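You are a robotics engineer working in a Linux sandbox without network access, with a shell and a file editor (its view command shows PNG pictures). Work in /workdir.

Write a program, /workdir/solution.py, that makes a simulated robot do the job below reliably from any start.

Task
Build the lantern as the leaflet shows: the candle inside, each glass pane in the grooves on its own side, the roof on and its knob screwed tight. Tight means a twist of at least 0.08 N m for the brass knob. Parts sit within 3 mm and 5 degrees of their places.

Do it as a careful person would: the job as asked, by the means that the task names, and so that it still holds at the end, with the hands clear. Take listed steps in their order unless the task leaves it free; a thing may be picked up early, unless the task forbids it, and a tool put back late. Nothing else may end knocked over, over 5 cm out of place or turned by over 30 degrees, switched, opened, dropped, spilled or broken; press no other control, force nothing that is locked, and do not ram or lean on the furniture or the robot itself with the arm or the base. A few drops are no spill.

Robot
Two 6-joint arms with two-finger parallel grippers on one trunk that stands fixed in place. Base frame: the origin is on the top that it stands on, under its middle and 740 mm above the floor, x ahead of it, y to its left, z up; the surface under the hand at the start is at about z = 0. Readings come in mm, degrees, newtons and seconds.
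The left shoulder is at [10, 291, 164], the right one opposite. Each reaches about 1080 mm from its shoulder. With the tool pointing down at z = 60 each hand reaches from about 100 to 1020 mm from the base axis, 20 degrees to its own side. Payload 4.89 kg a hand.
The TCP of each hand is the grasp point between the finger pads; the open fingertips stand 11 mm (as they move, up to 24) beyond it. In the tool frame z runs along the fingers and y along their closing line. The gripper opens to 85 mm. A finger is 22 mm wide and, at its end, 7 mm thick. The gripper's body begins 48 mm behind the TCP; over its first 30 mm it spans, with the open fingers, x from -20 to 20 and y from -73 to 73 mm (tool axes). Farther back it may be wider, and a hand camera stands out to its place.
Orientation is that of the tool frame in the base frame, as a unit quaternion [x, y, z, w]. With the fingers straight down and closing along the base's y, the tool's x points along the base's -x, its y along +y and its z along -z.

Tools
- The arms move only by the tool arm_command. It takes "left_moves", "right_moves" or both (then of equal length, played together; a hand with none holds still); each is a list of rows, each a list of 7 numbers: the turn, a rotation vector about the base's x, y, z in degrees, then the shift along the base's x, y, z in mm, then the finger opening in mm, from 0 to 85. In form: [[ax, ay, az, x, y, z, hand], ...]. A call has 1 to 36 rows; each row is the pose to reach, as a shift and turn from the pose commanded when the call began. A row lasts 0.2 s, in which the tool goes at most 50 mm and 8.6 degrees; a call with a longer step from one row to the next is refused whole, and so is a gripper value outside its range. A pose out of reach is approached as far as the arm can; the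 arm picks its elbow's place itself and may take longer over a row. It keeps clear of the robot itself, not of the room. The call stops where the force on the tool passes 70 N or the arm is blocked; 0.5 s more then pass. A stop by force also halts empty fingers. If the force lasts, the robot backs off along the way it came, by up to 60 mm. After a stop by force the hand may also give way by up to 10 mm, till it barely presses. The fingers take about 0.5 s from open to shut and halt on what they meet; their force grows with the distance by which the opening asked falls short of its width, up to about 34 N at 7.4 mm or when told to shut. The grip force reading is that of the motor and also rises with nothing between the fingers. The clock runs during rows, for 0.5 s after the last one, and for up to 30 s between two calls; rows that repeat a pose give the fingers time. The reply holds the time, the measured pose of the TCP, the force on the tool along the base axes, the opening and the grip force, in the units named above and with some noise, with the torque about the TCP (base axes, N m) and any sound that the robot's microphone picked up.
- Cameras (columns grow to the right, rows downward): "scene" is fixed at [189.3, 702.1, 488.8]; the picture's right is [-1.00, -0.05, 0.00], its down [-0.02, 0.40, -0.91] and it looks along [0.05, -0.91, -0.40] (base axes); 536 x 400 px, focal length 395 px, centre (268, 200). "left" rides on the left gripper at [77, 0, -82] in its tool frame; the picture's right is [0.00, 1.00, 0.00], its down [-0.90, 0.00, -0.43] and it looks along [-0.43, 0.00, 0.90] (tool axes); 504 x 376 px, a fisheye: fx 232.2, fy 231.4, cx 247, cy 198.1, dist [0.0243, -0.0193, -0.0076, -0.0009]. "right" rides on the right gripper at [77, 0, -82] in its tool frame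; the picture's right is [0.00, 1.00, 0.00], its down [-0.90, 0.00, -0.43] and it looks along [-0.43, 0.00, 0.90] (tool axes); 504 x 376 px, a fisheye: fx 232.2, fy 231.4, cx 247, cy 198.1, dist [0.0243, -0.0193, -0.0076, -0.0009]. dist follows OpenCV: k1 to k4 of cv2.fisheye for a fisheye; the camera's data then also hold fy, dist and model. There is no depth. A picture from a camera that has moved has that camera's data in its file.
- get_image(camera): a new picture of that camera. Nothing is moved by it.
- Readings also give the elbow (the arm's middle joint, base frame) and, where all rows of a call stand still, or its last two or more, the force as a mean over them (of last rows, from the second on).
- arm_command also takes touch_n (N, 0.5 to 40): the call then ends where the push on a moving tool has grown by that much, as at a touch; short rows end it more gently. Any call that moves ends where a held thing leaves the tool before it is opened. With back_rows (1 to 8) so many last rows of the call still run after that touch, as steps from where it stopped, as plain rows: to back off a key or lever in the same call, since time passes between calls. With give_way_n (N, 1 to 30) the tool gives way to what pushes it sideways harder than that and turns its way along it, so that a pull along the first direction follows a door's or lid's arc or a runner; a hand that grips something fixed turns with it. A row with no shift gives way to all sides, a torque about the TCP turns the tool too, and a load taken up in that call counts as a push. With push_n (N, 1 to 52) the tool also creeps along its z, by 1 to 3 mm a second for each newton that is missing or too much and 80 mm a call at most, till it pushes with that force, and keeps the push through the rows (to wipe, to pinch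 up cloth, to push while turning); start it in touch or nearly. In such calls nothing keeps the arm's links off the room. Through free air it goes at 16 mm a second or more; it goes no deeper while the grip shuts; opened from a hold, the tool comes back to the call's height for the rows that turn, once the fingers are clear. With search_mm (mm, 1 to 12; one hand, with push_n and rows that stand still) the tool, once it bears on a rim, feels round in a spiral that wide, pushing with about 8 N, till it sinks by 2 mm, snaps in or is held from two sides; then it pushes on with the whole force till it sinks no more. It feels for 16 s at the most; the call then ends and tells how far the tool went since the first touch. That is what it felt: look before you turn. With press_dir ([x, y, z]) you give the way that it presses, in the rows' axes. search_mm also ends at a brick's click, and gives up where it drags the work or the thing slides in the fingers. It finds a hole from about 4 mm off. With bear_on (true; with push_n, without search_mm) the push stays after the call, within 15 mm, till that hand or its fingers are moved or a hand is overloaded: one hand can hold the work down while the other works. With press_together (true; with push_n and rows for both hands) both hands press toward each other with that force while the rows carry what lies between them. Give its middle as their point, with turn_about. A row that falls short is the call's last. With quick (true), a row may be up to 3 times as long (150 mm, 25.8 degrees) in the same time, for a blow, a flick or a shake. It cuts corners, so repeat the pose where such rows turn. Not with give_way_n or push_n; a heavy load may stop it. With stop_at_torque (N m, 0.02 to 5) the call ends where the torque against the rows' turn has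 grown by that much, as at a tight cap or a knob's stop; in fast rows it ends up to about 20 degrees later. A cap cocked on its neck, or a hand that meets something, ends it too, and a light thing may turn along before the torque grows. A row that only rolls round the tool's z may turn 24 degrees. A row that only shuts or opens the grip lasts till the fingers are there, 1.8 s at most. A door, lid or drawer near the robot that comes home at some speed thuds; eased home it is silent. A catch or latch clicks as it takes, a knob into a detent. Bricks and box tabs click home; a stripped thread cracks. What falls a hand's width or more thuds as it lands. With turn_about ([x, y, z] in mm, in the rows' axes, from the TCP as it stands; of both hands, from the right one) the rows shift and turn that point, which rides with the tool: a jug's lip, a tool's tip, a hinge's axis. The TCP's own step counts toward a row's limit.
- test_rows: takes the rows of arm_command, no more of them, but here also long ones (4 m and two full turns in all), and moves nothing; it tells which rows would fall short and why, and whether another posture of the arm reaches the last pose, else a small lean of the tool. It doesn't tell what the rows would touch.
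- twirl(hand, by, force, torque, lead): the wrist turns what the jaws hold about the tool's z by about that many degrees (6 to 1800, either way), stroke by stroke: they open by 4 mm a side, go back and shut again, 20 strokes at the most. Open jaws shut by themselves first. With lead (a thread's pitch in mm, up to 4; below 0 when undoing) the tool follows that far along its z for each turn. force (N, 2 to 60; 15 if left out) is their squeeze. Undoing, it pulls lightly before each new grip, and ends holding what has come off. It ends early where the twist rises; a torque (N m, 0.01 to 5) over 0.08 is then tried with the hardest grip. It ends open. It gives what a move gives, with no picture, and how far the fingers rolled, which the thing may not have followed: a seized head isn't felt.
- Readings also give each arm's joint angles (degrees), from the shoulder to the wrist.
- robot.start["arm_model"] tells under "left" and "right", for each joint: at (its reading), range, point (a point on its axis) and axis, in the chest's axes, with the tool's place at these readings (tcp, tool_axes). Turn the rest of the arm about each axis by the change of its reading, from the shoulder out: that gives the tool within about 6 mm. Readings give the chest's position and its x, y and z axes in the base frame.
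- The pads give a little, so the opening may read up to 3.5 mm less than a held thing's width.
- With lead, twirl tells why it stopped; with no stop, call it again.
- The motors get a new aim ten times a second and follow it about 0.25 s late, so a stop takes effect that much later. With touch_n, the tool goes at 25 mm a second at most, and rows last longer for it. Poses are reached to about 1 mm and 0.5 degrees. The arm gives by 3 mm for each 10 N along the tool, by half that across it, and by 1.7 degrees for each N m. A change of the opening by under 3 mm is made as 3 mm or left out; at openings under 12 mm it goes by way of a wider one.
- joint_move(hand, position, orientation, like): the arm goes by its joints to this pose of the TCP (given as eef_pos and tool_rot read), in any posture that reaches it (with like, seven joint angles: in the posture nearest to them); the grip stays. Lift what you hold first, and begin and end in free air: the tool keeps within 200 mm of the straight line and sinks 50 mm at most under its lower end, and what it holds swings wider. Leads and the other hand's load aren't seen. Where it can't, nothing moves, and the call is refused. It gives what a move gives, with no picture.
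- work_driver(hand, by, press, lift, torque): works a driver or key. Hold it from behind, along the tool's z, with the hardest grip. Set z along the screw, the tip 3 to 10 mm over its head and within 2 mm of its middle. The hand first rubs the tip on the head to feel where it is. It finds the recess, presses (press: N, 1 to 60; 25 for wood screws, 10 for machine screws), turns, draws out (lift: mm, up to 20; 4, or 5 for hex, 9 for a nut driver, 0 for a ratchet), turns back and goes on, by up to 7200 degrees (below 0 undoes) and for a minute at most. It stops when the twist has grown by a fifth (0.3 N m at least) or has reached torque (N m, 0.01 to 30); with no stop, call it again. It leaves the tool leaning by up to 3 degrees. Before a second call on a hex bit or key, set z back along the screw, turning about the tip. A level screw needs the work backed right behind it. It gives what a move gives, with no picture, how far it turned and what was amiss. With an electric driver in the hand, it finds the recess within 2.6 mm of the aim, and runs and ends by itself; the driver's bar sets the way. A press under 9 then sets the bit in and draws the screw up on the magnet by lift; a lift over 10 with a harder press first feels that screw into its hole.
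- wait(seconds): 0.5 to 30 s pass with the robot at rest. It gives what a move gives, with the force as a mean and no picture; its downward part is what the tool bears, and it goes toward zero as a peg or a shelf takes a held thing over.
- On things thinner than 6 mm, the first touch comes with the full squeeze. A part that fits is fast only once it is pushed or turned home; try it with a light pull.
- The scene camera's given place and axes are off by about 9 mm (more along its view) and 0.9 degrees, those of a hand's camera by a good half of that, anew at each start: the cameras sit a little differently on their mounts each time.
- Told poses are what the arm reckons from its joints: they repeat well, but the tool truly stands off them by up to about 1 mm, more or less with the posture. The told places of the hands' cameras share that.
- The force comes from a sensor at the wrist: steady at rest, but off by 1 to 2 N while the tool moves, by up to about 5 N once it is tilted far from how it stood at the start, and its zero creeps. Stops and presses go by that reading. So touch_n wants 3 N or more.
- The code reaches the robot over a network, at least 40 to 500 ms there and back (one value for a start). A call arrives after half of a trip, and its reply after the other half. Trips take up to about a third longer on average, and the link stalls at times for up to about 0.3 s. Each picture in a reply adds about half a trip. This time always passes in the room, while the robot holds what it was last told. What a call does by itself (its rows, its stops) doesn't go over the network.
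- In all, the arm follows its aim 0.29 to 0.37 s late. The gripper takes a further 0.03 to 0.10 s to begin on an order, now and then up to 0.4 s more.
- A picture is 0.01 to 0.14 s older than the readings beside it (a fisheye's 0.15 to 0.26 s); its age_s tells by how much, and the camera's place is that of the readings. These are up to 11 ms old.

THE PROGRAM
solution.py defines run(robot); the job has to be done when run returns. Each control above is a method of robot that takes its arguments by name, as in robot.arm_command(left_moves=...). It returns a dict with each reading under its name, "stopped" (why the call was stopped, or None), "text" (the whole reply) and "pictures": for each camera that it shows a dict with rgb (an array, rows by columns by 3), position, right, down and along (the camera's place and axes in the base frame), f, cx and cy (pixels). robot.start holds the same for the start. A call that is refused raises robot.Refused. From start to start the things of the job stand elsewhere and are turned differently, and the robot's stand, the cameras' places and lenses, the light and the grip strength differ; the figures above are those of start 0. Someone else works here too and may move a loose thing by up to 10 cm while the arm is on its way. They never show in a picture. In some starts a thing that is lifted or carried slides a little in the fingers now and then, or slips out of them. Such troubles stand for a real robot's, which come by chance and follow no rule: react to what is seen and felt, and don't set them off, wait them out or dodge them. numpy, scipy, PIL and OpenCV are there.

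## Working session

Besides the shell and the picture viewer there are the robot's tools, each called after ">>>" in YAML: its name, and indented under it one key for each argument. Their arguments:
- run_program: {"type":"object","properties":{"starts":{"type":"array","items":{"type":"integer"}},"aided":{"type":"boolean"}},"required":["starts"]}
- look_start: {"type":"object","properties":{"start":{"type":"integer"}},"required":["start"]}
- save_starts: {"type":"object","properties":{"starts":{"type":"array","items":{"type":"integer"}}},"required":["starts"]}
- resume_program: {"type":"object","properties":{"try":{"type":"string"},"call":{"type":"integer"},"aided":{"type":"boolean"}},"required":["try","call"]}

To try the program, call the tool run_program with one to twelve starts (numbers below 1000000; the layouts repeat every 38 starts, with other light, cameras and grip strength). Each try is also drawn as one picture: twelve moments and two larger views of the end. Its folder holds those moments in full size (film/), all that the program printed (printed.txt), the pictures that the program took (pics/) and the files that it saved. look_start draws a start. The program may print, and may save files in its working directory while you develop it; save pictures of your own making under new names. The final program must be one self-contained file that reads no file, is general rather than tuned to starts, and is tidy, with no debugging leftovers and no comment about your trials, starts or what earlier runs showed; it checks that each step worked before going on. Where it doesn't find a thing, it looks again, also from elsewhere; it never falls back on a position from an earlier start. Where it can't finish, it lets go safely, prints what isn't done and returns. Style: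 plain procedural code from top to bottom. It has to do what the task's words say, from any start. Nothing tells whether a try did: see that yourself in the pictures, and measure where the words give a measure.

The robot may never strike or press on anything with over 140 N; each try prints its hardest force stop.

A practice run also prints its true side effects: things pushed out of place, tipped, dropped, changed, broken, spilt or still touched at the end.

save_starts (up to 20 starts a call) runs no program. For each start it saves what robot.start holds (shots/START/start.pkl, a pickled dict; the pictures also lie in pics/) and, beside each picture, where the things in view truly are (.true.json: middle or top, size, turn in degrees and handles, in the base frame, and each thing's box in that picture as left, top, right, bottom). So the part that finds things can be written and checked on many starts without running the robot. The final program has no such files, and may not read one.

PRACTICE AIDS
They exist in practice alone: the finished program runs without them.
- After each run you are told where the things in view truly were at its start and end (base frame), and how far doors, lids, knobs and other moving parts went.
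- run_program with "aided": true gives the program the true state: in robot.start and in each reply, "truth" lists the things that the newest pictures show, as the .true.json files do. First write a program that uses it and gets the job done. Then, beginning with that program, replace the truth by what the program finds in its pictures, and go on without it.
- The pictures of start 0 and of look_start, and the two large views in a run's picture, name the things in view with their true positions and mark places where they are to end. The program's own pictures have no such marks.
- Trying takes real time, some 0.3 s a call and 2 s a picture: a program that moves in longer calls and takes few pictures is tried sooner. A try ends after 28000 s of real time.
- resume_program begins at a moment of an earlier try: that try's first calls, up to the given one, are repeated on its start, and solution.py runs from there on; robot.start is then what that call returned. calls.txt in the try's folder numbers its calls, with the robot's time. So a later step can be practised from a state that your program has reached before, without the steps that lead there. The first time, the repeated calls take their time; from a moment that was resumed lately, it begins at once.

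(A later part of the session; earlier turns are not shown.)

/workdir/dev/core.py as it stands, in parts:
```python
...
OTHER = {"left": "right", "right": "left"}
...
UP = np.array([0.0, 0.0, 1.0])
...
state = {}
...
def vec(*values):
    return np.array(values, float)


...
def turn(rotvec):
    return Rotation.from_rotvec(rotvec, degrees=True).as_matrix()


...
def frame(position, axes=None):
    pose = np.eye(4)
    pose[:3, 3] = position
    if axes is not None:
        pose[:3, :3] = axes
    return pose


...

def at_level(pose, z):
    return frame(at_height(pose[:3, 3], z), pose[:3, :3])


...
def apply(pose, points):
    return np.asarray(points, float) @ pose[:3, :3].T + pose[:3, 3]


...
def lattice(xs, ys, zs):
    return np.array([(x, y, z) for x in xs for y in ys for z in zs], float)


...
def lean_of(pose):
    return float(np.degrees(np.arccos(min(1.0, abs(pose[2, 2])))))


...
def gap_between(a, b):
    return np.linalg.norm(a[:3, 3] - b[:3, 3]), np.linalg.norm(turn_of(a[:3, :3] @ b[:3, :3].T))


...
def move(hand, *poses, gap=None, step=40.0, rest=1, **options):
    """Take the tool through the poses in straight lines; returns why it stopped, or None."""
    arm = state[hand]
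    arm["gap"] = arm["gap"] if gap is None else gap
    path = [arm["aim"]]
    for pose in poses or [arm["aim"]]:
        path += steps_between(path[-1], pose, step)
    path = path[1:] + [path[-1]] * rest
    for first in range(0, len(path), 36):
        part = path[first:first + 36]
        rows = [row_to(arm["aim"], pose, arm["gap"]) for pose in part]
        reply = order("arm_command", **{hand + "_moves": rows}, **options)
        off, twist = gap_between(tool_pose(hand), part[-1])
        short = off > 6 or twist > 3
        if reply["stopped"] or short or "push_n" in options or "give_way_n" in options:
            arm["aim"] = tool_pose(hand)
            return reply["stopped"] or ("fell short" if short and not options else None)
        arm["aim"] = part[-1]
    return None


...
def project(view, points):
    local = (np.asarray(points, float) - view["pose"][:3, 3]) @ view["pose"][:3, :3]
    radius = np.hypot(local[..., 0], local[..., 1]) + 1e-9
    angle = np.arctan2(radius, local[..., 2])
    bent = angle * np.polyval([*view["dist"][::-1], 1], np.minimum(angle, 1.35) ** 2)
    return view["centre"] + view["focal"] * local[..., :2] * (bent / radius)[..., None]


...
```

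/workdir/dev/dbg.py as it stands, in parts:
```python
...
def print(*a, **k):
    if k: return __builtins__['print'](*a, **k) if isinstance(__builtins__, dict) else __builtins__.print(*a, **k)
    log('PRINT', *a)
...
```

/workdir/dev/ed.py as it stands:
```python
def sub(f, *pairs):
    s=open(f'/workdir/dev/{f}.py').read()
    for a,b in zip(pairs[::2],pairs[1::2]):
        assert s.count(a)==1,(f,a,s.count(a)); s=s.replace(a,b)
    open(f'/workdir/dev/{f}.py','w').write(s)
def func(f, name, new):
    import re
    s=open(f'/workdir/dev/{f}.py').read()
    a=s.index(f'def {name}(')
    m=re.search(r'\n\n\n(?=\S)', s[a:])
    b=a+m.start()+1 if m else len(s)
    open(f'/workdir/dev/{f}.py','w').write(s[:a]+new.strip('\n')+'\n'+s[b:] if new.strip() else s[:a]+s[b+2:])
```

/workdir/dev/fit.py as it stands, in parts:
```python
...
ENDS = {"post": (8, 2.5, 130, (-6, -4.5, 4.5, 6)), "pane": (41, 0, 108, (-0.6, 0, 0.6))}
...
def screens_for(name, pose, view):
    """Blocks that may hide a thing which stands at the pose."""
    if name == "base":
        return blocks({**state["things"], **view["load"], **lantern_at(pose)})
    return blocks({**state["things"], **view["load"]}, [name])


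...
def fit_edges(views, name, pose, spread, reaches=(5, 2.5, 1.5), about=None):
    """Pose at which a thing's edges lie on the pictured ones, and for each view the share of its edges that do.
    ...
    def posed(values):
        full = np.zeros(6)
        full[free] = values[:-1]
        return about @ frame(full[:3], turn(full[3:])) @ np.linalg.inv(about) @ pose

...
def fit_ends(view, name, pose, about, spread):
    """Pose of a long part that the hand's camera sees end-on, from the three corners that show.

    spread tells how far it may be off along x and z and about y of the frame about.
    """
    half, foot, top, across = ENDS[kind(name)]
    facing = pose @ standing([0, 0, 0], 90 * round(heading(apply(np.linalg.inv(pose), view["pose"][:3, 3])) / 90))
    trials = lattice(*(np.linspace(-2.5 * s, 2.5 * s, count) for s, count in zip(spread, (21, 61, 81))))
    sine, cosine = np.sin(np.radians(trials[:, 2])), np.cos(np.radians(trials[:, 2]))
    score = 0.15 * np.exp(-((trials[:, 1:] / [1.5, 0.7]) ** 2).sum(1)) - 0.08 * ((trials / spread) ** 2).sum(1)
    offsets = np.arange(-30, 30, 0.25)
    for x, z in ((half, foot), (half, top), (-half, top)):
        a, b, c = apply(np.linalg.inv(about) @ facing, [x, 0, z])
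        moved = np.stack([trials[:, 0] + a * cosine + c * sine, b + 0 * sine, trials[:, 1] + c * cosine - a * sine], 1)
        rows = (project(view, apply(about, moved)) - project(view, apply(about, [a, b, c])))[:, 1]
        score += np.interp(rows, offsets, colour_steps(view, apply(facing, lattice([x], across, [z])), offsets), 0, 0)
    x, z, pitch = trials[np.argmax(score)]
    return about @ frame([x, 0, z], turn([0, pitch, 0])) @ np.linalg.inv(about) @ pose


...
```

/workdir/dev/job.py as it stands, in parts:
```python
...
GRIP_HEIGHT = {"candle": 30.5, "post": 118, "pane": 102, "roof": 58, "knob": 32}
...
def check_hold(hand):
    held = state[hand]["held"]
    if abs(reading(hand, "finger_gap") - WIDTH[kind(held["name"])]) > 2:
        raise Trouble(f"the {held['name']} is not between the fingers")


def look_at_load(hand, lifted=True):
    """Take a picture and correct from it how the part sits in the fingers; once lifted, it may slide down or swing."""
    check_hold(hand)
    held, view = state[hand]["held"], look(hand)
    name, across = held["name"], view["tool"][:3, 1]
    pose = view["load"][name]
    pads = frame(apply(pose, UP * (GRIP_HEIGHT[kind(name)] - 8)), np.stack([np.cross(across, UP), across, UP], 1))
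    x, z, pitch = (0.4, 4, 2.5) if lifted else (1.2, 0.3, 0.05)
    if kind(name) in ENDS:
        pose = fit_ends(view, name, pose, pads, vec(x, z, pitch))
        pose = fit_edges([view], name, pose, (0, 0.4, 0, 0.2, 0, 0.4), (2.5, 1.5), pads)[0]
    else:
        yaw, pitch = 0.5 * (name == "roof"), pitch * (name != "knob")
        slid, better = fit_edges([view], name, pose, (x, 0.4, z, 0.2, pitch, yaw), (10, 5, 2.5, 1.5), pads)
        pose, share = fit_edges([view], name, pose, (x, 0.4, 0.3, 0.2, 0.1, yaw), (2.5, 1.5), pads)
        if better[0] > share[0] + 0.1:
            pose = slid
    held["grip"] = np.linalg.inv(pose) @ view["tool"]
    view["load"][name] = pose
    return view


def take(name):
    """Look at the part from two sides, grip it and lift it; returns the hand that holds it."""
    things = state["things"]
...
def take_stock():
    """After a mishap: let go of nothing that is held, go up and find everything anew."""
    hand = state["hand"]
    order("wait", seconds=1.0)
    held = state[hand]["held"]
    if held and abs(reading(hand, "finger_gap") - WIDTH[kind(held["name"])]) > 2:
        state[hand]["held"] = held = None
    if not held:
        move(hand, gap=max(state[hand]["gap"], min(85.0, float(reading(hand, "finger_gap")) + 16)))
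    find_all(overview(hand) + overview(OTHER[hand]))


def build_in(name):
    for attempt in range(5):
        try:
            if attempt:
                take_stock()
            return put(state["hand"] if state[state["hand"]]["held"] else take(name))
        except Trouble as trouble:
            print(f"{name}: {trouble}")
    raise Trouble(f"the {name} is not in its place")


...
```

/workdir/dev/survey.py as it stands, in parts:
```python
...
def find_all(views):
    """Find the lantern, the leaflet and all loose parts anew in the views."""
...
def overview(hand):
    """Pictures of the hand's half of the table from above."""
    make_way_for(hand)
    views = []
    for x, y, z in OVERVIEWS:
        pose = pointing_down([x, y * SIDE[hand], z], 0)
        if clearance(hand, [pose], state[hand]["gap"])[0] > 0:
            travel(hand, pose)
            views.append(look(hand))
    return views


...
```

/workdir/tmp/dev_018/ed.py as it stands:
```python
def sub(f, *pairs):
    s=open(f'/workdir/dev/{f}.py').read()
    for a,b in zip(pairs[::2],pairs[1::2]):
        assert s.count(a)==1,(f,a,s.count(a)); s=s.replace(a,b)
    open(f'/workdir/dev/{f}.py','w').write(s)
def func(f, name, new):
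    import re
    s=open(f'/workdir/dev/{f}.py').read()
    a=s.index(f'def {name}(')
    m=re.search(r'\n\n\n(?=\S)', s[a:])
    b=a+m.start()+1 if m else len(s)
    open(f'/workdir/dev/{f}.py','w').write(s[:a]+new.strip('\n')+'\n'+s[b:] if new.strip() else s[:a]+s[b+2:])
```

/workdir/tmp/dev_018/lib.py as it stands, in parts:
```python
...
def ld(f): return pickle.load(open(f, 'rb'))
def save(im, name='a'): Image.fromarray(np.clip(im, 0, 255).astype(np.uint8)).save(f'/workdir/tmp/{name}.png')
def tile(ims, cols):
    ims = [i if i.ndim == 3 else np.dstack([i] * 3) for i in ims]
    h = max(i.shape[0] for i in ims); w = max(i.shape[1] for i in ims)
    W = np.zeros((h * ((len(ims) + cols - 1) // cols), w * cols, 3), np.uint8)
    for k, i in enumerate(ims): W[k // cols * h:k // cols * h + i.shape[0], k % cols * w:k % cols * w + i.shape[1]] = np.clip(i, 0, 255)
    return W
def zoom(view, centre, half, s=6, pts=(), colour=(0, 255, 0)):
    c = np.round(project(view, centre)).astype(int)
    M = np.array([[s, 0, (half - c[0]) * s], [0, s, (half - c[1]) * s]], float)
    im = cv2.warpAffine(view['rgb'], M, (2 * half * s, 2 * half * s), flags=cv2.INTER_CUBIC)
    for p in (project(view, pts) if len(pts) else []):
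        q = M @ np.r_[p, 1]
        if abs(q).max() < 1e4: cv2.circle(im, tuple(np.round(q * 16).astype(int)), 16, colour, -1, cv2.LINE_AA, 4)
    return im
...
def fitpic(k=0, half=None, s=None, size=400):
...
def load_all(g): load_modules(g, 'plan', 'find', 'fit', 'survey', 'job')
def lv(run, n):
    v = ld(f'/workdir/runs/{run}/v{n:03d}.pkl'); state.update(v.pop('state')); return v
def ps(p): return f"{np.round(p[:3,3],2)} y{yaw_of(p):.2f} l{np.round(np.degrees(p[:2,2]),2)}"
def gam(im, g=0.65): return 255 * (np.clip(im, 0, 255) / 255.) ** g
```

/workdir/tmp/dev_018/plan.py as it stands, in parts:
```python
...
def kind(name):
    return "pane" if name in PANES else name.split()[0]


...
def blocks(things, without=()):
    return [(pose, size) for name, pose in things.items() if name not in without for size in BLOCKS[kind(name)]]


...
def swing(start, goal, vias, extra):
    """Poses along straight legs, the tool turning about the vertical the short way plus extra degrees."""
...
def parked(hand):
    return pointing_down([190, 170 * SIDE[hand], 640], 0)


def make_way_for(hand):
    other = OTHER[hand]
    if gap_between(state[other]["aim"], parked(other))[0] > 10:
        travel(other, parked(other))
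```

```bash
cd /workdir && sed -n '/TAKE roof/,/STOCK/p' runs/022_start52/log.txt | cut -c1-230; sed -n '/TAKE post 1/,/TAKE post 2/p' runs/022_start52/log.txt | cut -c1-230
```

```text
[453] TAKE roof cpu 54
[457]   found roof score 0.77 moved 1.5 q0.83 [  91.81 -237.15    0.  ] y61.80 l[0. 0.] | err [-0.2  0.8 -0. ] yaw -0.2 tilt 0
[457]   fit roof v[83] s2 q[0.82] d[-0.    0.01  0.  ] r[ 0.    0.   -0.01] [  91.8  -237.15    0.  ] y61.79 l[0. 0.] | err [-0.2  0.8 -0. ] yaw -0.2 tilt 0
[461]   fit roof v[84] s2 q[0.74] d[-0.61  0.2   0.  ] r[ 0.    0.   -0.13] [  91.33 -237.59    0.  ] y61.66 l[0. 0.] | err [-0.7  0.4 -0. ] yaw -0.3 tilt 0
[466]   fit roof v[85] s1.2 q[0.94] d[ 0.12 -0.55 -0.25] r[-0.09  0.01  0.07] [  91.32 -237.61   -0.14] y61.75 l[0.17 0.03] | err [ 0.4 -0.6 -0.1] yaw -0.2 tilt 0
[466]   fit roof v[85] s1.2 q[0.94] d[ 0.12 -0.55 -0.25] r[-0.09  0.02  0.07] [  91.32 -237.61   -0.14] y61.75 l[0.18 0.04] | err [ 0.4 -0.6 -0.1] yaw -0.2 tilt 0
[467] PUT right grip [ 3.36  0.44 57.75] y-0.38 l[-14.78   0.19]
[471]   fit roof v[86] s0.4 q[0.2] d[ 3.55 -0.09  0.39] r[-0.06 -4.21 -0.4 ] [386.67  71.24 162.34] y-177.95 l[4.02 0.28] | err [1.9 1.4 1.3] yaw 4.0 tilt 15
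[471]   fit roof v[86] s0.4 q[0.12] d[ 0.52 -0.23 -0.14] r[-0.05 -0.02  0.45] [389.7   71.51 161.82] y-177.10 l[-0.16  0.13] | err [2.6 1.6 0.8] yaw 4.9 tilt 15
[471]   fit base v[86] s4 q[0.6] d[0.62 0.02 0.  ] r[0.   0.   0.07] [237.65  65.41   0.  ] y2.51 l[0. 0.] | err [ 0.6  1.4 -0. ] yaw 0.5 tilt 0
[475]   fit roof v[87] s0.4 q[0.24] d[ 3.83 -0.14  0.54] r[-0.09 -4.07  0.27] [233.41  65.65 154.46] y-177.33 l[4.16 0.04] | err [0.7 1.7 1.4] yaw 4.7 tilt 16
[475]   fit roof v[87] s0.4 q[0.09] d[-0.12  0.11  0.03] r[ 0.01 -0.   -0.13] [237.37  65.57 153.94] y-177.74 l[ 0.1  -0.04] | err [2.4 1.5 0.9] yaw 4.3 tilt 16
[484]   peck roof off [-3.1 -0.2] -> above 10.0 r t826.8 p[234.3, 64.2, 192.3] F[-0.7, 0.4, -0.5] T[-0.04, -0.03, 0.01] gap 28.1
[493]   peck roof off [-1.3  0.5] -> above 8.0 r t839.8 p[233.2, 65.4, 190.3] F[-1.0, 0.5, -0.6] T[-0.07, -0.09, 0.04] gap 28.1
[502]   peck roof off [-4.1  0.9] -> above 8.6 r t852.7 p[236.0, 65.9, 190.9] F[-0.7, 0.4, -0.6] T[0.0, -0.04, 0.03] gap 27.6
[511]   peck roof off [-3.1  0.2] -> above 10.0 r t865.5 p[234.1, 64.8, 192.2] F[-1.0, 0.3, -0.6] T[-0.02, -0.08, 0.02] gap 27.6
[520]   peck roof off [-3.2 -0. ] -> above 9.9 r t878.4 p[234.5, 64.1, 192.2] F[-1.0, 0.5, 0.3] T[-0.02, -0.11, -0.02] gap 27.6
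[523]   peck roof off [-1.1 -0.3] -> above 10.5 r t883.3 p[232.3, 64.5, 192.8] F[-1.0, 0.7, -0.2] T[-0.05, -0.15, -0.02] gap 27.6
[528]   peck roof off [-5.7  0.8] -> above 10.2 r t890.7 p[237.1, 65.3, 192.5] F[-1.1, 0.2, -0.6] T[-0.03, -0.1, 0.02] gap 27.6
[532]   peck roof off [-3.3  0. ] -> above 9.1 r t896.9 p[235.2, 65.1, 191.4] F[-1.2, 0.7, -0.1] T[-0.02, -0.07, 0.02] gap 27.6
[537]   fit roof v[88] s0.4 q[0.11] d[ 1.92 -0.16 -3.07] r[-0.07 -2.28 -0.43] [388.77  69.76 158.78] y-178.11 l[2.07 0.01] | err [-1.1  1.8 -2.2] yaw 5.9 tilt 1
[537]   fit roof v[88] s0.4 q[0.06] d[-0.13  0.16  0.23] r[ 0.05 -0.02  0.05] [390.82  69.52 162.08] y-177.63 l[-0.19  0.04] | err [-0.3  1.5  1.1] yaw 6.4 tilt 1
[537]   fit base v[88] s4 q[0.7] d[ 0.17 -0.27  0.  ] r[ 0.   0.  -0.2] [237.83  65.15   0.  ] y2.31 l[0. 0.] | err [ 0.8  1.1 -0. ] yaw 0.3 tilt 0
[541]   fit roof v[89] s0.4 q[0.13] d[ 0.99  0.22 -1.47] r[ 0.04 -1.04 -0.45] [236.41  64.13 152.1 ] y-178.07 l[0.88 0.14] | err [-1.1  1.2  0.1] yaw 5.9 tilt 1
[541]   fit roof v[89] s0.4 q[0.1] d[ 0.01 -0.15 -0.25] r[-0.04  0.01 -0.11] [237.37  64.54 153.32] y-177.73 l[-0.17  0.02] | err [-0.7  1.6  1.3] yaw 6.3 tilt 1
[550]   peck roof off [-3.3  0.1] -> above 9.9 r t921.3 p[234.2, 64.7, 192.2] F[-0.9, 0.1, -0.7] T[0.0, -0.06, 0.02] gap 27.6
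[559]   peck roof off [-2.7  1.3] -> above 10.1 r t934.1 p[233.6, 65.7, 192.4] F[-1.2, 0.4, -1.0] T[-0.05, -0.12, 0.01] gap 27.6
[567]   peck roof off [-3.9 -0.7] -> above 9.8 r t945.6 p[235.9, 63.1, 192.1] F[-0.6, 0.1, 0.2] T[0.04, -0.09, 0.0] gap 27.6
[576]   peck roof off [-2.3 -0. ] -> above 10.1 r t958.4 p[233.6, 64.4, 192.4] F[-1.0, 0.7, 0.8] T[0.03, -0.06, -0.01] gap 27.6
[585]   peck roof off [-4.1  1.8] -> above 9.0 r t971.1 p[235.9, 66.4, 191.3] F[-0.6, 0.6, -0.9] T[-0.03, -0.06, 0.01] gap 27.6
[589]   peck roof off [-0.2  0.8] -> above 10.0 r t977.4 p[231.0, 65.1, 192.3] F[-0.5, 0.7, -0.7] T[-0.08, -0.01, -0.02] gap 27.6
[598]   peck roof off [-6.7  0. ] -> above 10.0 r t990.2 p[238.2, 64.4, 192.3] F[-0.8, 0.5, -0.8] T[-0.03, -0.12, -0.01] gap 27.6
[607]   peck roof off [-3.9  2.3] -> above 10.0 r t1002.9 p[235.4, 67.0, 192.3] F[-1.2, 0.4, 0.6] T[-0.06, -0.14, 0.0] gap 27.6
[610]   peck roof off [-2.8 -1.6] -> above 10.0 r t1007.7 p[234.0, 62.6, 192.3] F[-1.2, 0.4, 1.4] T[-0.05, -0.13, 0.0] gap 27.6
[619]   peck roof off [-3.7  0.8] -> above 10.2 r t1020.2 p[235.2, 65.0, 192.5] F[-0.8, 0.3, -1.0] T[-0.02, -0.07, 0.0] gap 27.6
[620] PRINT roof: the roof does not go in
[620] STOCK r t1021.2 p[235.3, 65.1, 195.7] F[-0.5, 0.3, -1.2] T[-0.01, -0.06, 0.01] gap 27.6 roof
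[101] TAKE post 1 cpu 33
[105]   found post 1 score 0.78 moved 1.9 q0.96 [ 420.65 -190.83    6.  ] y73.04 l[0. 0.] | err [-1.4  0.2  0. ] yaw 0.0 tilt 0
[105]   fit post 1 v[25] s2 q[0.96] d[-0.01 -0.01  0.  ] r[0.   0.   0.43] [ 420.63 -190.84    6.  ] y-16.53 l[0. 0.] | err [-1.4  0.2  0. ] yaw 0.5 tilt 0
[109]   fit post 1 v[26] s2 q[0.93] d[ 0.89 -0.43  0.  ] r[ 0.    0.   -0.13] [ 421.36 -191.5     6.  ] y-16.66 l[0. 0.] | err [-0.6 -0.5  0. ] yaw 0.3 tilt 0
[109]   grooves [0.1  0.05 2.37 3.5 ]
[114]   ends post 1 v27 d[ 1.5 -0. ] pitch -0.0 | err [ 0.6  1.  -0. ] yaw 0.7 tilt 0
[114]   fit post 1 v[27] s0 q[0.63] d[ 0.52 -0.    0.  ] r[-0.   -0.08 -0.03] [ 421.05 -189.78    6.  ] y163.65 l[ 0.11 -0.06] | err [0.2 1.1 0. ] yaw 0.7 tilt 0
[115] PUT left grip [ -0.36   1.13 118.1 ] y90.03 l[-0.08  0.1 ]
[119]   ends post 1 v28 d[0.1 3.7] pitch 2.0 | err [-1.4  0.  10.8] yaw 0.2 tilt 0
[119]   fit post 1 v[28] s0 q[0.8] d[-0.29 -0.    0.  ] r[-0.    0.06  0.  ] [292.48  69.77 167.83] y92.23 l[1.91 0.04] | err [-1.4 -0.2 10.8] yaw 0.2 tilt 0
[119]   fit base v[28] s4 q[1.] d[-0.17 -0.62  0.  ] r[0.   0.   0.03] [234.88  66.51   0.  ] y2.17 l[0. 0.] | err [-0.1 -0.5 -0. ] yaw 0.2 tilt 0
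[123]   ends post 1 v29 d[ 0.2 -0.3] pitch 0.2 | err [-0.8  0.5  9.4] yaw 0.2 tilt 2
[123]   fit post 1 v[29] s0 q[0.67] d[-0.06 -0.    0.  ] r[-0.    0.05 -0.04] [281.3   37.41  86.38] y92.19 l[-0.05  0.04] | err [-0.8  0.5  9.4] yaw 0.2 tilt 2
[123]   fit base v[29] s1.0 q[0.99] d[0.08 0.27 0.  ] r[0.   0.   0.01] [234.95  66.79   0.  ] y2.18 l[0. 0.] | err [-0.  -0.2 -0. ] yaw 0.2 tilt 0
[127]   peck post 1 off [-1.2 -0.5] -> above 27.5 l t227.0 p[280.0, 22.9, 146.2] F[-0.1, 1.3, 1.8] T[-0.12, -0.01, 0.0] gap 16.1
[131]   peck post 1 off [ 1.4 -0.7] -> above 27.3 l t232.2 p[276.9, 22.6, 146.0] F[0.8, 0.9, 1.2] T[-0.06, -0.13, 0.0] gap 16.1
[140]   peck post 1 off [-4.3 -0.1] -> above 27.6 l t244.0 p[284.0, 23.4, 146.3] F[-0.1, -0.1, 1.0] T[-0.22, -0.05, -0.01] gap 16.1
[149]   peck post 1 off [-0.2  1.9] -> above 27.2 l t255.8 p[278.4, 25.3, 145.9] F[0.2, -0.5, 0.1] T[-0.16, 0.04, 0.02] gap 16.1
[158]   peck post 1 off [-1.  -1.8] -> above 9.7 l t269.8 p[281.6, 20.9, 128.4] F[-0.5, 1.1, 0.6] T[-0.12, 0.0, 0.02] gap 16.1
[162]   fit post 1 v[30] s2 q[0.78] d[-1.92 -2.34  0.  ] r[0.   0.   0.72] [284.04  21.7    4.  ] y92.90 l[0. 0.] | err [-1.  -0.3 -0. ] yaw 0.9 tilt 0
[162] TAKE post 2 cpu 34
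```

View /workdir/runs/022_start52/film.png

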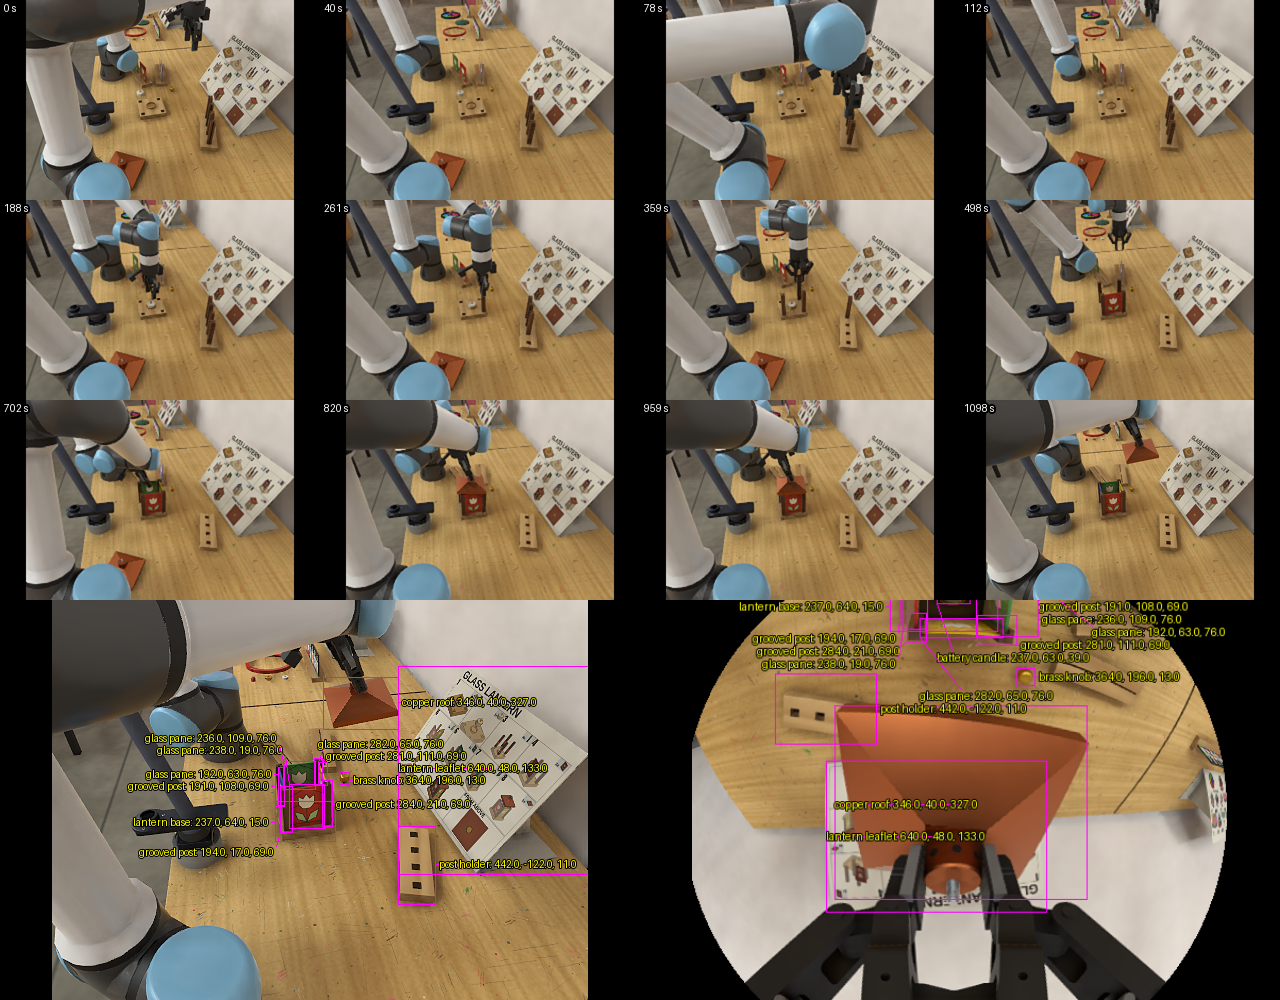

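```bash
cd /workdir && cat > dev/t.py <<'E'
from lib import *
load_all(globals())
ims=[]
for n in (27,28,29):
    v=lv('022_start52',n); ims.append(gam(zoom(v,v['tool'][:3,3]-UP*30,50,4)))
    print([ (t['centre'],t['yaw'],t['tilt'],t['foot_top_z']) for t in v['truth'] if 'grooved' in t['name'] and t['centre'][2]!=71], ps(v['tool']))
for n in (85,86,88):
    v=lv('022_start52',n); ims.append(cv2.resize(v['rgb'],(400,298)))
    print([ (t['centre'],t['yaw'],t['tilt'],t['foot_top_z']) for t in v['truth'] if 'roof' in t['name']], ps(v['tool']))
save(tile(ims,3))
E
python dev/t.py
```

```text
[] [ 421.3 -191.1  124.1] y-106.32 l[-0.06 -0.05]
[([296.0, 70.0, 222.0], 92.0, 0, [157.0, 287.0])] [294.9  69.6 282.2] y-177.75 l[0.03 0.02]
[([282.0, 37.0, 142.0], 92.0, 2, [76.0, 207.0])] [279.6  37.2 201.1] y-177.74 l[2.14 0.07]
[([91.0, -237.0, 32.0], -28.0, 0, [0.0, 64.0])] [  92.7 -234.4   57.6] y61.41 l[ -7.33 -12.98]
[([387.0, 70.0, 193.0], 88.0, 15, [145.0, 241.0])] [386.7  70.9 219.7] y-177.88 l[14.96  0.27]
[([391.0, 68.0, 193.0], 86.0, 1, [160.0, 226.0])] [387.4  68.9 219.1] y-178.76 l[18.89  0.25]
```

View /workdir/tmp/a.png

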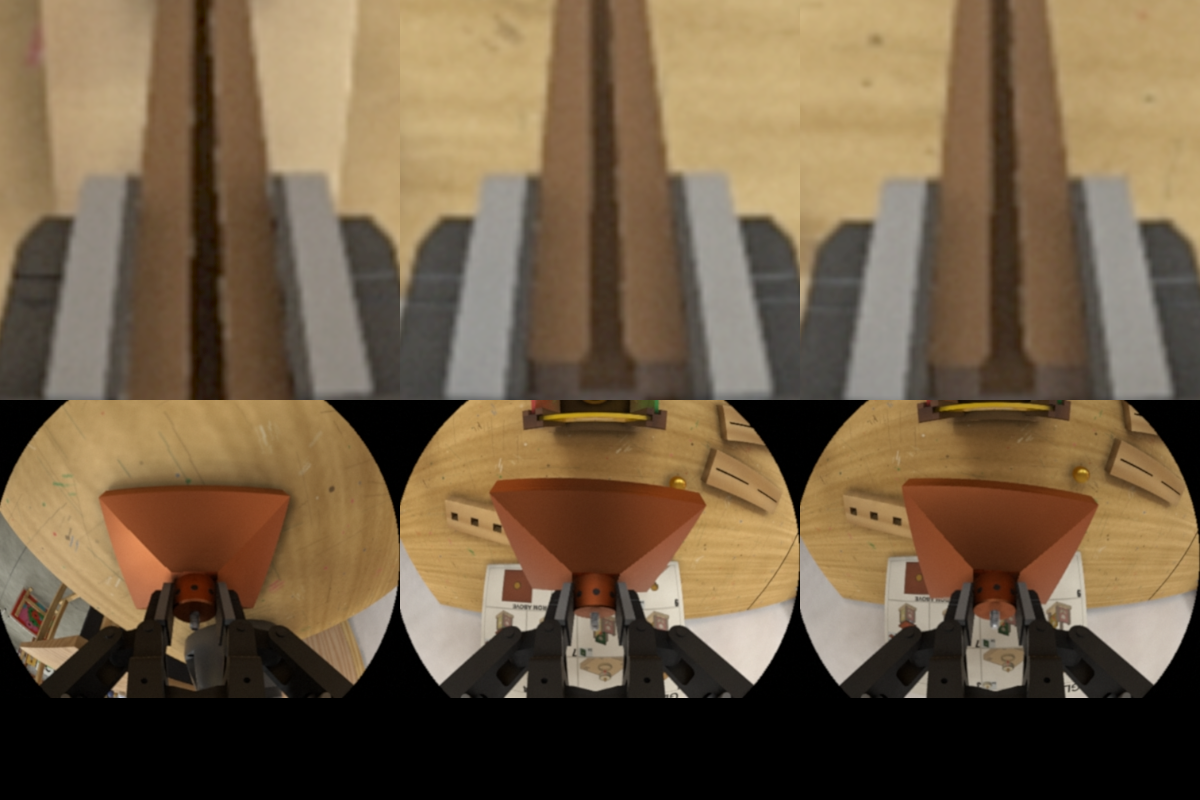

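```bash
cd /workdir && sed -n '/TAKE yellow/,/PUT/p' runs/022_start52/log.txt | cut -c1-200 | head -12; grep -n "found" runs/022_start52/log.txt | sed -n '14,40p' | cut -c1-170 | grep -E "yellow|green|blue"; cat > dev/slides.py <<'E'
from lib import *
import sys,os
load_all(globals())
TN = {'base': 'lantern base', 'candle': 'battery candle', 'knob': 'brass knob', 'roof': 'copper roof', 'post': 'grooved post', 'pane': 'glass pane'}
H={'base': 15, 'candle': 17, 'knob': 13, 'roof': 32, 'post': 65, 'pane': 54}
for pat in sys.argv[1:]:
  for d in sorted(glob.glob(f'/workdir/runs/{pat}_start*')):
    out=[]; first={}
    for f in sorted(glob.glob(d+'/v*.pkl')):
        v=ld(f)
        if not v['load']: continue
        (name,pose),=v['load'].items()
        c=apply(pose,UP*H[kind(name)])
        T=[t for t in v['truth'] or [] if t['name']==TN[kind(name)]]
        if not T: continue
        t=min(T,key=lambda t:np.linalg.norm(c-t['centre']))
        if np.linalg.norm(c-t['centre'])>25: continue
        loc=apply(np.linalg.inv(v['tool']),t['centre'])
        if name not in first or v['tool'][2,3]<135 and abs(pose[2,3]-(6 if kind(name) in('post','pane') else 0))<2:
            first[name]=(apply(np.linalg.inv(v['tool']),c) ,lean_of(v['tool'])); last=np.zeros(3); continue
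        dd=loc-first[name][0]
        if np.abs(dd-last).max()>2.0 or t['tilt']>abs(lean_of(v['tool'])-first[name][1])+2.5:
            out.append(f"{name}#{v['id']} d{np.round(dd,1)} tilt{t['tilt']} lean{lean_of(v['tool']):.0f}/{first[name][1]:.0f}"); last=dd
    print(os.path.basename(d),'; '.join(out[:8]))
E
python dev/slides.py 018 022
```

```text
[293] TAKE yellow cpu 40
[297]   found yellow score 0.78 moved 4.0 q0.64 [337.93 410.43   6.01] y86.75 l[-1.32  0.11] | err [ 1.7  0.5 -0. ] yaw 2.7 tilt 2
[297]   fit yellow v[55] s2 q[0.64] d[ 0.04 -0.02  0.  ] r[-1.31  0.    0.04] [337.95 410.47   6.01] y86.78 l[-1.3   0.07] | err [ 1.7  0.5 -0. ] yaw 2.8 tilt 2
[301]   fit yellow v[55, 56] s2 q[0.62 0.29] d[-0.05 -0.1  -0.  ] r[-0.26 -0.   -0.45] [338.05 410.42   6.01] y86.34 l[-1.56  0.09] | err [ 1.6  0.5 -0. ] yaw 2.3 tilt 2
[301] PRINT yellow: the yellow is not where it was
[301] STOCK l t498.5 p[337.4, 410.5, 159.6] F[0.3, 0.2, -0.2] T[-0.03, 0.04, -0.01] gap 23.9 None
[337] FIND [57, 58, 59, 60, 61, 62, 63, 64]
[337]   found base score 0.62 moved 4.7 q0.75 [237.57  64.43   0.  ] y2.55 l[0. 0.] | err [ 0.6  0.4 -0. ] yaw 0.5 tilt 0
[337]   found roof score 0.80 moved 2.5 q0.70 [  90.56 -238.04    0.  ] y61.75 l[0. 0.] | err [-1.4 -0.   0. ] yaw -0.3 tilt 0
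[337]   found yellow score 0.59 moved 3.0 q0.57 [333.93 409.78   6.  ] y85.64 l[ 0.5  -0.04] | err [-0.6 -0.3 -0. ] yaw 1.6 tilt 2
[337]   found green score 0.50 moved 1.3 q0.77 [195.38 414.88   6.  ] y105.40 l[0.18 0.05] | err [-0.5 -0.1 -0. ] yaw -0.6 tilt 0
[337]   found blue score 0.63 moved 0.8 q0.75 [323.74 296.73   6.  ] y84.02 l[ 1.44 -0.14] | err [-0.9  0.6 -0. ] yaw 0.0 tilt 2
122:[297]   found yellow score 0.78 moved 4.0 q0.64 [337.93 410.43   6.01] y86.75 l[-1.32  0.11] | err [ 1.7  0.5 -0. ] yaw 2.7 tilt 2
130:[337]   found yellow score 0.59 moved 3.0 q0.57 [333.93 409.78   6.  ] y85.64 l[ 0.5  -0.04] | err [-0.6 -0.3 -0. ] yaw 1.6 tilt 2
131:[337]   found green score 0.50 moved 1.3 q0.77 [195.38 414.88   6.  ] y105.40 l[0.18 0.05] | err [-0.5 -0.1 -0. ] yaw -0.6 tilt 0
132:[337]   found blue score 0.63 moved 0.8 q0.75 [323.74 296.73   6.  ] y84.02 l[ 1.44 -0.14] | err [-0.9  0.6 -0. ] yaw 0.0 tilt 2
136:[343]   found yellow score 0.77 moved 4.6 q0.64 [338.41 410.86   5.96] y83.96 l[-0.77  0.07] | err [ 2.7  0.9 -0. ] yaw -0.0 tilt 2
153:[383]   found green score 0.77 moved 2.3 q0.76 [197.53 415.58   5.99] y105.94 l[-1.04 -0.29] | err [ 0.6  0.3 -0. ] yaw -0.1 tilt 0
170:[420]   found blue score 0.77 moved 2.6 q0.85 [321.31 297.66   6.06] y84.57 l[ 4.08 -0.4 ] | err [-0.8  0.3 -0.1] yaw -0.4 tilt 3
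018_start10 
018_start50 post 4#44 d[ 0.3 -0.2  2. ] tilt1 lean1/0; red#49 d[0.2 0.1 3.7] tilt0 lean1/0; red#76 d[ 1.4 -0.1  7.2] tilt1 lean1/0; red#81 d[ 0.3  0.6 12.3] tilt1 lean0/0
018_start51 yellow#63 d[ 1.7  0.2 -6.5] tilt0 lean0/0; yellow#66 d[ 0.7 -0.  -2.9] tilt4 lean2/0; yellow#67 d[ 0.3 -0.1 -2.7] tilt3 lean0/0; yellow#72 d[ 0.9 -0.1  4.6] tilt4 lean1/0; yellow#73 d[ 0.7 -0.2  4.7] tilt4 lean1/0; yellow#74 d[0.6 0.1 3.9] tilt4 lean1/0; yellow#75 d[ 0.4 -0.1  4.2] tilt4 lean1/0; yellow#76 d[ 1.3 -0.7  8.5] tilt3 lean0/0
018_start52 post 3#37 d[ 0.4 -0.7  2.2] tilt0 lean1/1; blue#80 d[-0.3  0.4  4.8] tilt1 lean0/0; blue#82 d[-0.8  0.3  9.3] tilt0 lean0/0; blue#85 d[ 0.3 -0.  12.1] tilt1 lean0/0; blue#87 d[ 0.6 -0.3 16.1] tilt1 lean0/0; blue#94 d[ 0.1 -0.2 21.1] tilt1 lean0/0; blue#100 d[-11.1   0.5  18.3] tilt12 lean0/0; blue#101 d[-10.9  -1.   18.8] tilt13 lean0/0
018_start53 yellow#55 d[ 0.8 -0.2 -6.2] tilt0 lean1/0; yellow#57 d[0.1 0.4 0.1] tilt1 lean2/0
018_start54 yellow#69 d[ 2.1 -0.7 -6.1] tilt0 lean1/1; green#76 d[ 2.  -0.5 -1. ] tilt1 lean1/0; blue#81 d[ 1.  -1.  -6.2] tilt0 lean1/0
022_start10 
022_start50 
022_start51 candle#22 d[ 0.4 -0.3  3.5] tilt0 lean0/0; yellow#59 d[ 1.7 -0.3  5.8] tilt0 lean0/1; roof#76 d[0.  0.1 2.4] tilt0 lean0/0
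022_start52 post 1#28 d[-1.4  0.3  7.1] tilt0 lean0/0; roof#86 d[ 3.5 -0.8  0.3] tilt15 lean15/15; roof#87 d[ 3.2 -0.9  0.5] tilt16 lean15/15; roof#90 d[ 2.4 -0.2  0.4] tilt19 lean0/15
022_start53 post 4#46 d[ 0.5 -0.1  3.4] tilt0 lean0/0
022_start54 post 2#34 d[ 0.9 -0.4  5.4] tilt0 lean0/0
```

```bash
cd /workdir && cat > dev/t.py <<'E'
from lib import *
import time
load_all(globals())
name='roof'
ims=[]
for run,ns in (('022_start52',(85,86,87,88,89)),):
  for n in ns:
    v=lv(run,n)
    pose=v['load'][name]; across=v['tool'][:3,1]
    t=[t for t in v['truth'] if 'roof' in t['name']][0]
    pads = frame(apply(pose, UP * (GRIP_HEIGHT[kind(name)] - 14)), np.stack([np.cross(across, UP), across, UP], 1))
    t0=time.time(); res=[]
    for pitch in (0,-7,7,-14,14):
      for yaw in (0,-6,6):
        p=pads@frame([0,0,0],turn([0,pitch,yaw]))@np.linalg.inv(pads)@pose
        r,q=fit_edges([v],name,p,(1,0.4,4,0.5,6,4),(10,5,2.5,1.5),pads)
        res.append((q[0],pitch,yaw,r,state['last_fit']))
    res.sort(key=lambda r:-r[0])
    print(n,time.time()-t0,t['centre'],t['yaw'],t['tilt'])
    for q,pitch,yaw,r,_ in res[:4]: print('   ',round(q,2),pitch,yaw,apply(r,32*UP),ps(r))
    state['last_fit']=res[0][4]; ims.append(fitpic())
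save(tile(ims,3))
E
python dev/t.py
```

```text
85 1.0478489398956299 [91.0, -237.0, 32.0] -28.0 0
    0.94 14 0 [  91.2  -237.73   31.51] [  91.17 -237.8    -0.49] y61.79 l[0.07 0.14]
    0.94 7 -6 [  91.22 -237.71   31.54] [  91.17 -237.81   -0.46] y61.78 l[0.09 0.17]
    0.94 7 6 [  91.21 -237.71   31.54] [  91.17 -237.81   -0.46] y61.80 l[0.07 0.17]
    0.94 0 6 [  91.2  -237.71   31.53] [  91.16 -237.81   -0.47] y61.80 l[0.07 0.18]
86 1.1867527961730957 [387.0, 70.0, 193.0] 88.0 15
    0.79 7 -6 [388.55  71.24 191.45] [380.18  70.77 160.56] y178.20 l[14.98  0.84]
    0.79 14 0 [388.53  70.97 191.44] [380.16  70.73 160.56] y178.49 l[15.    0.44]
    0.78 14 -6 [388.55  71.18 191.42] [380.16  70.76 160.55] y178.26 l[15.02  0.76]
    0.78 7 0 [388.53  71.03 191.49] [380.18  70.73 160.6 ] y178.41 l[14.94  0.54]
87 1.1946394443511963 [235.0, 64.0, 185.0] 88.0 16
    0.76 14 -6 [235.97  65.46 183.83] [227.41  65.2  153.  ] y177.66 l[15.33  0.47]
    0.69 7 -6 [235.92  65.55 184.21] [227.61  65.31 153.31] y177.83 l[14.87  0.43]
    0.68 14 0 [235.87  65.33 184.35] [227.68  65.31 153.41] y178.14 l[14.66  0.03]
    0.64 7 0 [235.73  65.42 184.82] [227.83  65.45 153.81] y178.33 l[14.13 -0.05]
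88 1.2808961868286133 [391.0, 68.0, 193.0] 86.0 1
    0.84 7 0 [392.34  69.33 190.86] [391.59  69.26 158.87] y175.79 l[1.34 0.13]
    0.84 7 -6 [392.34  69.36 190.87] [391.59  69.26 158.88] y175.77 l[1.34 0.18]
    0.83 0 0 [392.25  69.44 191.05] [391.64  69.29 159.05] y175.75 l[1.08 0.27]
    0.83 0 -6 [392.27  69.47 191.02] [391.63  69.29 159.03] y175.71 l[1.14 0.32]
89 1.2212450504302979 [238.0, 63.0, 184.0] 86.0 1
    0.79 0 -6 [238.33  64.42 182.76] [237.85  64.29 150.77] y175.68 l[0.86 0.23]
    0.79 -7 -6 [238.31  64.5  182.81] [237.85  64.29 150.81] y175.60 l[0.82 0.38]
    0.79 0 0 [238.33  64.4  182.75] [237.86  64.29 150.75] y175.71 l[0.85 0.19]
    0.77 7 -6 [238.32  64.32 182.76] [237.86  64.29 150.77] y175.77 l[0.82 0.05]
```

View /workdir/tmp/a.png

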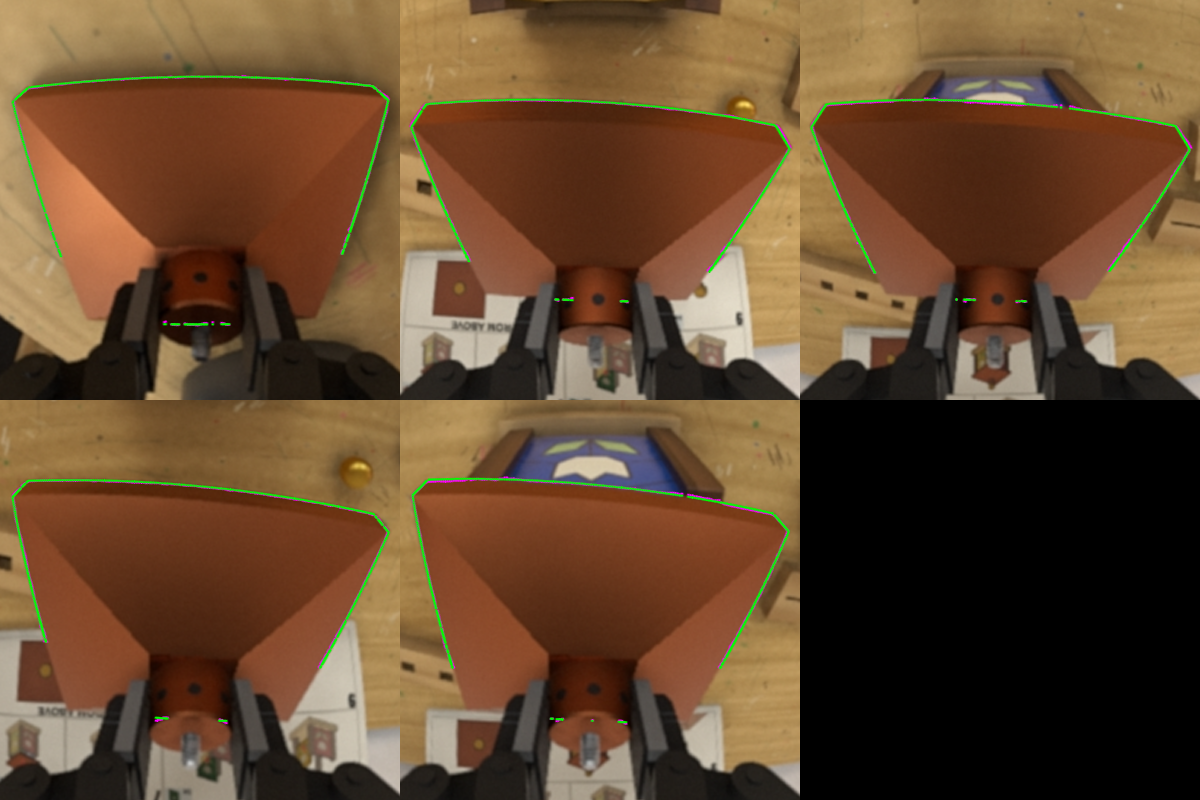

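```bash
cd /workdir
cat > dev/t.py <<'E'
from ed import *
func('job','look_at_load','''
def look_at_load(hand, lifted=True):
    """Take a picture and correct from it how the part sits in the fingers; once lifted, it may slide down or swing."""
    check_hold(hand)
    held, view = state[hand]["held"], look(hand)
    name, across = held["name"], view["tool"][:3, 1]
    pose = view["load"][name]
    pads = frame(apply(pose, UP * (GRIP_HEIGHT[kind(name)] - 10)), np.stack([np.cross(across, UP), across, UP], 1))
    x, z, pitch = (0.4, 6, 5) if lifted else (1.2, 0.3, 0.05)
    if kind(name) in ENDS:
        pose = fit_ends(view, name, pose, pads, vec(x, z, pitch))
        pose = fit_edges([view], name, pose, (0, 0.4, 0, 0.2, 0, 0.4), (2.5, 1.5), pads)[0]
    else:
        yaw, pitch = float(name == "roof"), pitch * (name != "knob")
        starts = [moved(pose, pads, [0, 0, dz], [0, angle, 0]) for dz, angle in ((0, 0), (-z, 0), (0, 2 * pitch), (0, -2 * pitch))]
        slid, better = max((fit_edges([view], name, start, (x, 0.4, z, 0.3, pitch, 4 * yaw), (10, 5, 2.5, 1.5), pads)
                            for start in starts), key=lambda fit: fit[1][0])
        pose, share = fit_edges([view], name, pose, (x, 0.4, 0.3, 0.2, 0.1, yaw), (2.5, 1.5), pads)
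        if better[0] > share[0] + 0.1:
            pose = slid
    held["grip"] = np.linalg.inv(pose) @ view["tool"]
    view["load"][name] = pose
    return view
''')
sub('core','def at_level(','''def moved(pose, about, shift, rotvec):
    """The pose, shifted along and turned about the axes of another frame."""
    return about @ frame(shift, turn(rotvec)) @ np.linalg.inv(about) @ pose


def at_level(''')
sub('fit','return about @ frame(full[:3], turn(full[3:])) @ np.linalg.inv(about) @ pose','return moved(pose, about, full[:3], full[3:])',
 'return about @ frame([x, 0, z], turn([0, pitch, 0])) @ np.linalg.inv(about) @ pose','return moved(pose, about, [x, 0, z], [0, pitch, 0])',
 '''    trials = lattice(*(np.linspace(-2.5 * s, 2.5 * s, count) for s, count in zip(spread, (21, 61, 81))))
''','''    trials = lattice(np.linspace(-2.5, 2.5, 11), np.linspace(-2.5, 0.3, 57), np.linspace(-3, 3, 201)) * spread
''',
 '''    score = 0.15 * np.exp(-((trials[:, 1:] / [1.5, 0.7]) ** 2).sum(1)) - 0.08 * ((trials / spread) ** 2).sum(1)
    offsets = np.arange(-30, 30, 0.25)
''','''    score = 0.15 * np.exp(-(trials[:, 1:] / [1.5, 0.7]) ** 2).sum(1) - 0.08 * ((trials / spread) ** 2).sum(1)
    offsets = np.arange(-50, 50, 0.25)
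''',
 '''    return blocks({**state["things"], **view["load"]}, [name])
''','''    return blocks({**state["things"], **view["load"]}, [name]) + blocks({name: pose})[1:]
''')
sub('plan','''    arm = state[hand]
    if np.linalg.norm((goal''','''    arm = state[hand]
    if gap_between(goal, parked(hand))[0] > 10:
        make_way_for(hand)
    if np.linalg.norm((goal''')
sub('survey','''    make_way_for(hand)
''','')
sub('job','''    make_way_for(hand)
''','','''    find_all(overview(hand) + overview(OTHER[hand]))''','''    find_all(overview(hand) + ([] if held else overview(OTHER[hand])))''',
 '''    for attempt in range(5):''','''    for attempt in range(3):''')
E
python dev/t.py && cat > dev/ends.py <<'E'
from lib import *
import sys,os
load_all(globals())
TN = {'post': 'grooved post', 'pane': 'glass pane'}
H={'post': 65, 'pane': 54}
errs=[]
for pat in sys.argv[1:]:
  for d in sorted(glob.glob(f'/workdir/runs/{pat}_start*')):
    grip={}
    for f in sorted(glob.glob(d+'/v*.pkl')):
        v=ld(f)
        if not v['load']: continue
        (name,pose),=v['load'].items()
        if kind(name) not in TN: continue
        state.update(v.pop('state')); hand=v['hand']
        lifted = not(abs(pose[2,3]-6)<2 or pose[2,3]<1)
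        if lifted and name in grip: v['load'][name]=v['tool']@np.linalg.inv(grip[name])
        look=lambda h:v; check_hold=lambda h:None
        before=v['load'][name]
        look_at_load(hand,lifted); grip[name]=state[hand]['held']['grip']; pose=v['load'][name]
        c=apply(pose,UP*H[kind(name)])
        T=[t for t in v['truth'] or [] if t['name']==TN[kind(name)]]
        if not T or not lifted: continue
        t=min(T,key=lambda t:np.linalg.norm(c-t['centre']))
        if np.linalg.norm(c-t['centre'])>25: continue
        e=(c-t['centre'])@v['tool'][:3,:3]; dt=lean_of(pose)-t['tilt']
        errs.append([*e,dt])
        if abs(e[0])>1.6 or abs(e[2])>2 or abs(dt)>1.3: print(os.path.basename(d),v['id'],name,'err',e,'tilt',round(lean_of(pose),1),t['tilt'],'moved',(c-apply(before,UP*H[kind(name)]))@v['tool'][:3,:3])
errs=np.array(errs); print(len(errs),np.median(errs,0),np.percentile(np.abs(errs),[50,90],0))
E
python dev/ends.py 022
```

```text
Traceback (most recent call last):
  File "/workdir/dev/ends.py", line 20, in <module>
    look_at_load(hand,lifted); grip[name]=state[hand]['held']['grip']; pose=v['load'][name]
    ~~~~~~~~~~~~^^^^^^^^^^^^^
  File "<string>", line 110, in look_at_load
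  File "<string>", line 173, in fit_ends
TypeError: 'numpy.ndarray' object is not callable
```

```bash
cd /workdir && cat > dev/t.py <<'E'
from ed import *
sub('fit','        moved = np.stack([trials','        corners = np.stack([trials','apply(about, moved))','apply(about, corners))')
E
python dev/t.py; time python dev/ends.py 022
```

```text
022_start51 59 yellow err [-0.68 -0.56 -6.34] tilt 1.3 0 moved [ 1.   -0.18 -0.61]
022_start51 65 green err [-1.36  0.42 -3.18] tilt 0.3 2 moved [-0.15  0.08 -1.64]
022_start52 52 red err [-3.11 -0.07  0.24] tilt 1.5 0 moved [-1.3  -0.01  0.28]
94 [-0.35  0.4   0.21  0.28] [[0.56 0.43 0.38 0.31]
 [1.21 0.9  0.91 0.8 ]]
real	0m19.246s
user	0m33.887s
sys	0m3.423s
```

```bash
cd /workdir && cat > dev/t.py <<'E'
from lib import *
load_all(globals())
ims=[]
for run,n in (('022_start51',58),('022_start51',59),('022_start51',60),('022_start51',64),('022_start51',65),('022_start52',51),('022_start52',52)):
    v=lv(run,n); (name,pose),=v['load'].items()
    im=cv2.resize(gam(v['rgb'][40:376,217:277]).astype(np.uint8),None,fx=3,fy=3,interpolation=cv2.INTER_CUBIC)
    for p in project(v,apply(pose,lattice([-41,41],[0],[0,108]))):
        q=(p-[217,40]+0.5)*3-0.5; cv2.line(im,(20,int(q[1])),(60,int(q[1])),(0,255,0),1)
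    ims.append(im)
save(tile(ims,7))
E
python dev/t.py
```

```text
Traceback (most recent call last):
  File "/workdir/dev/t.py", line 5, in <module>
    v=lv(run,n); (name,pose),=v['load'].items()
                 ^^^^^^^^^^^^
ValueError: not enough values to unpack (expected 1, got 0)
```

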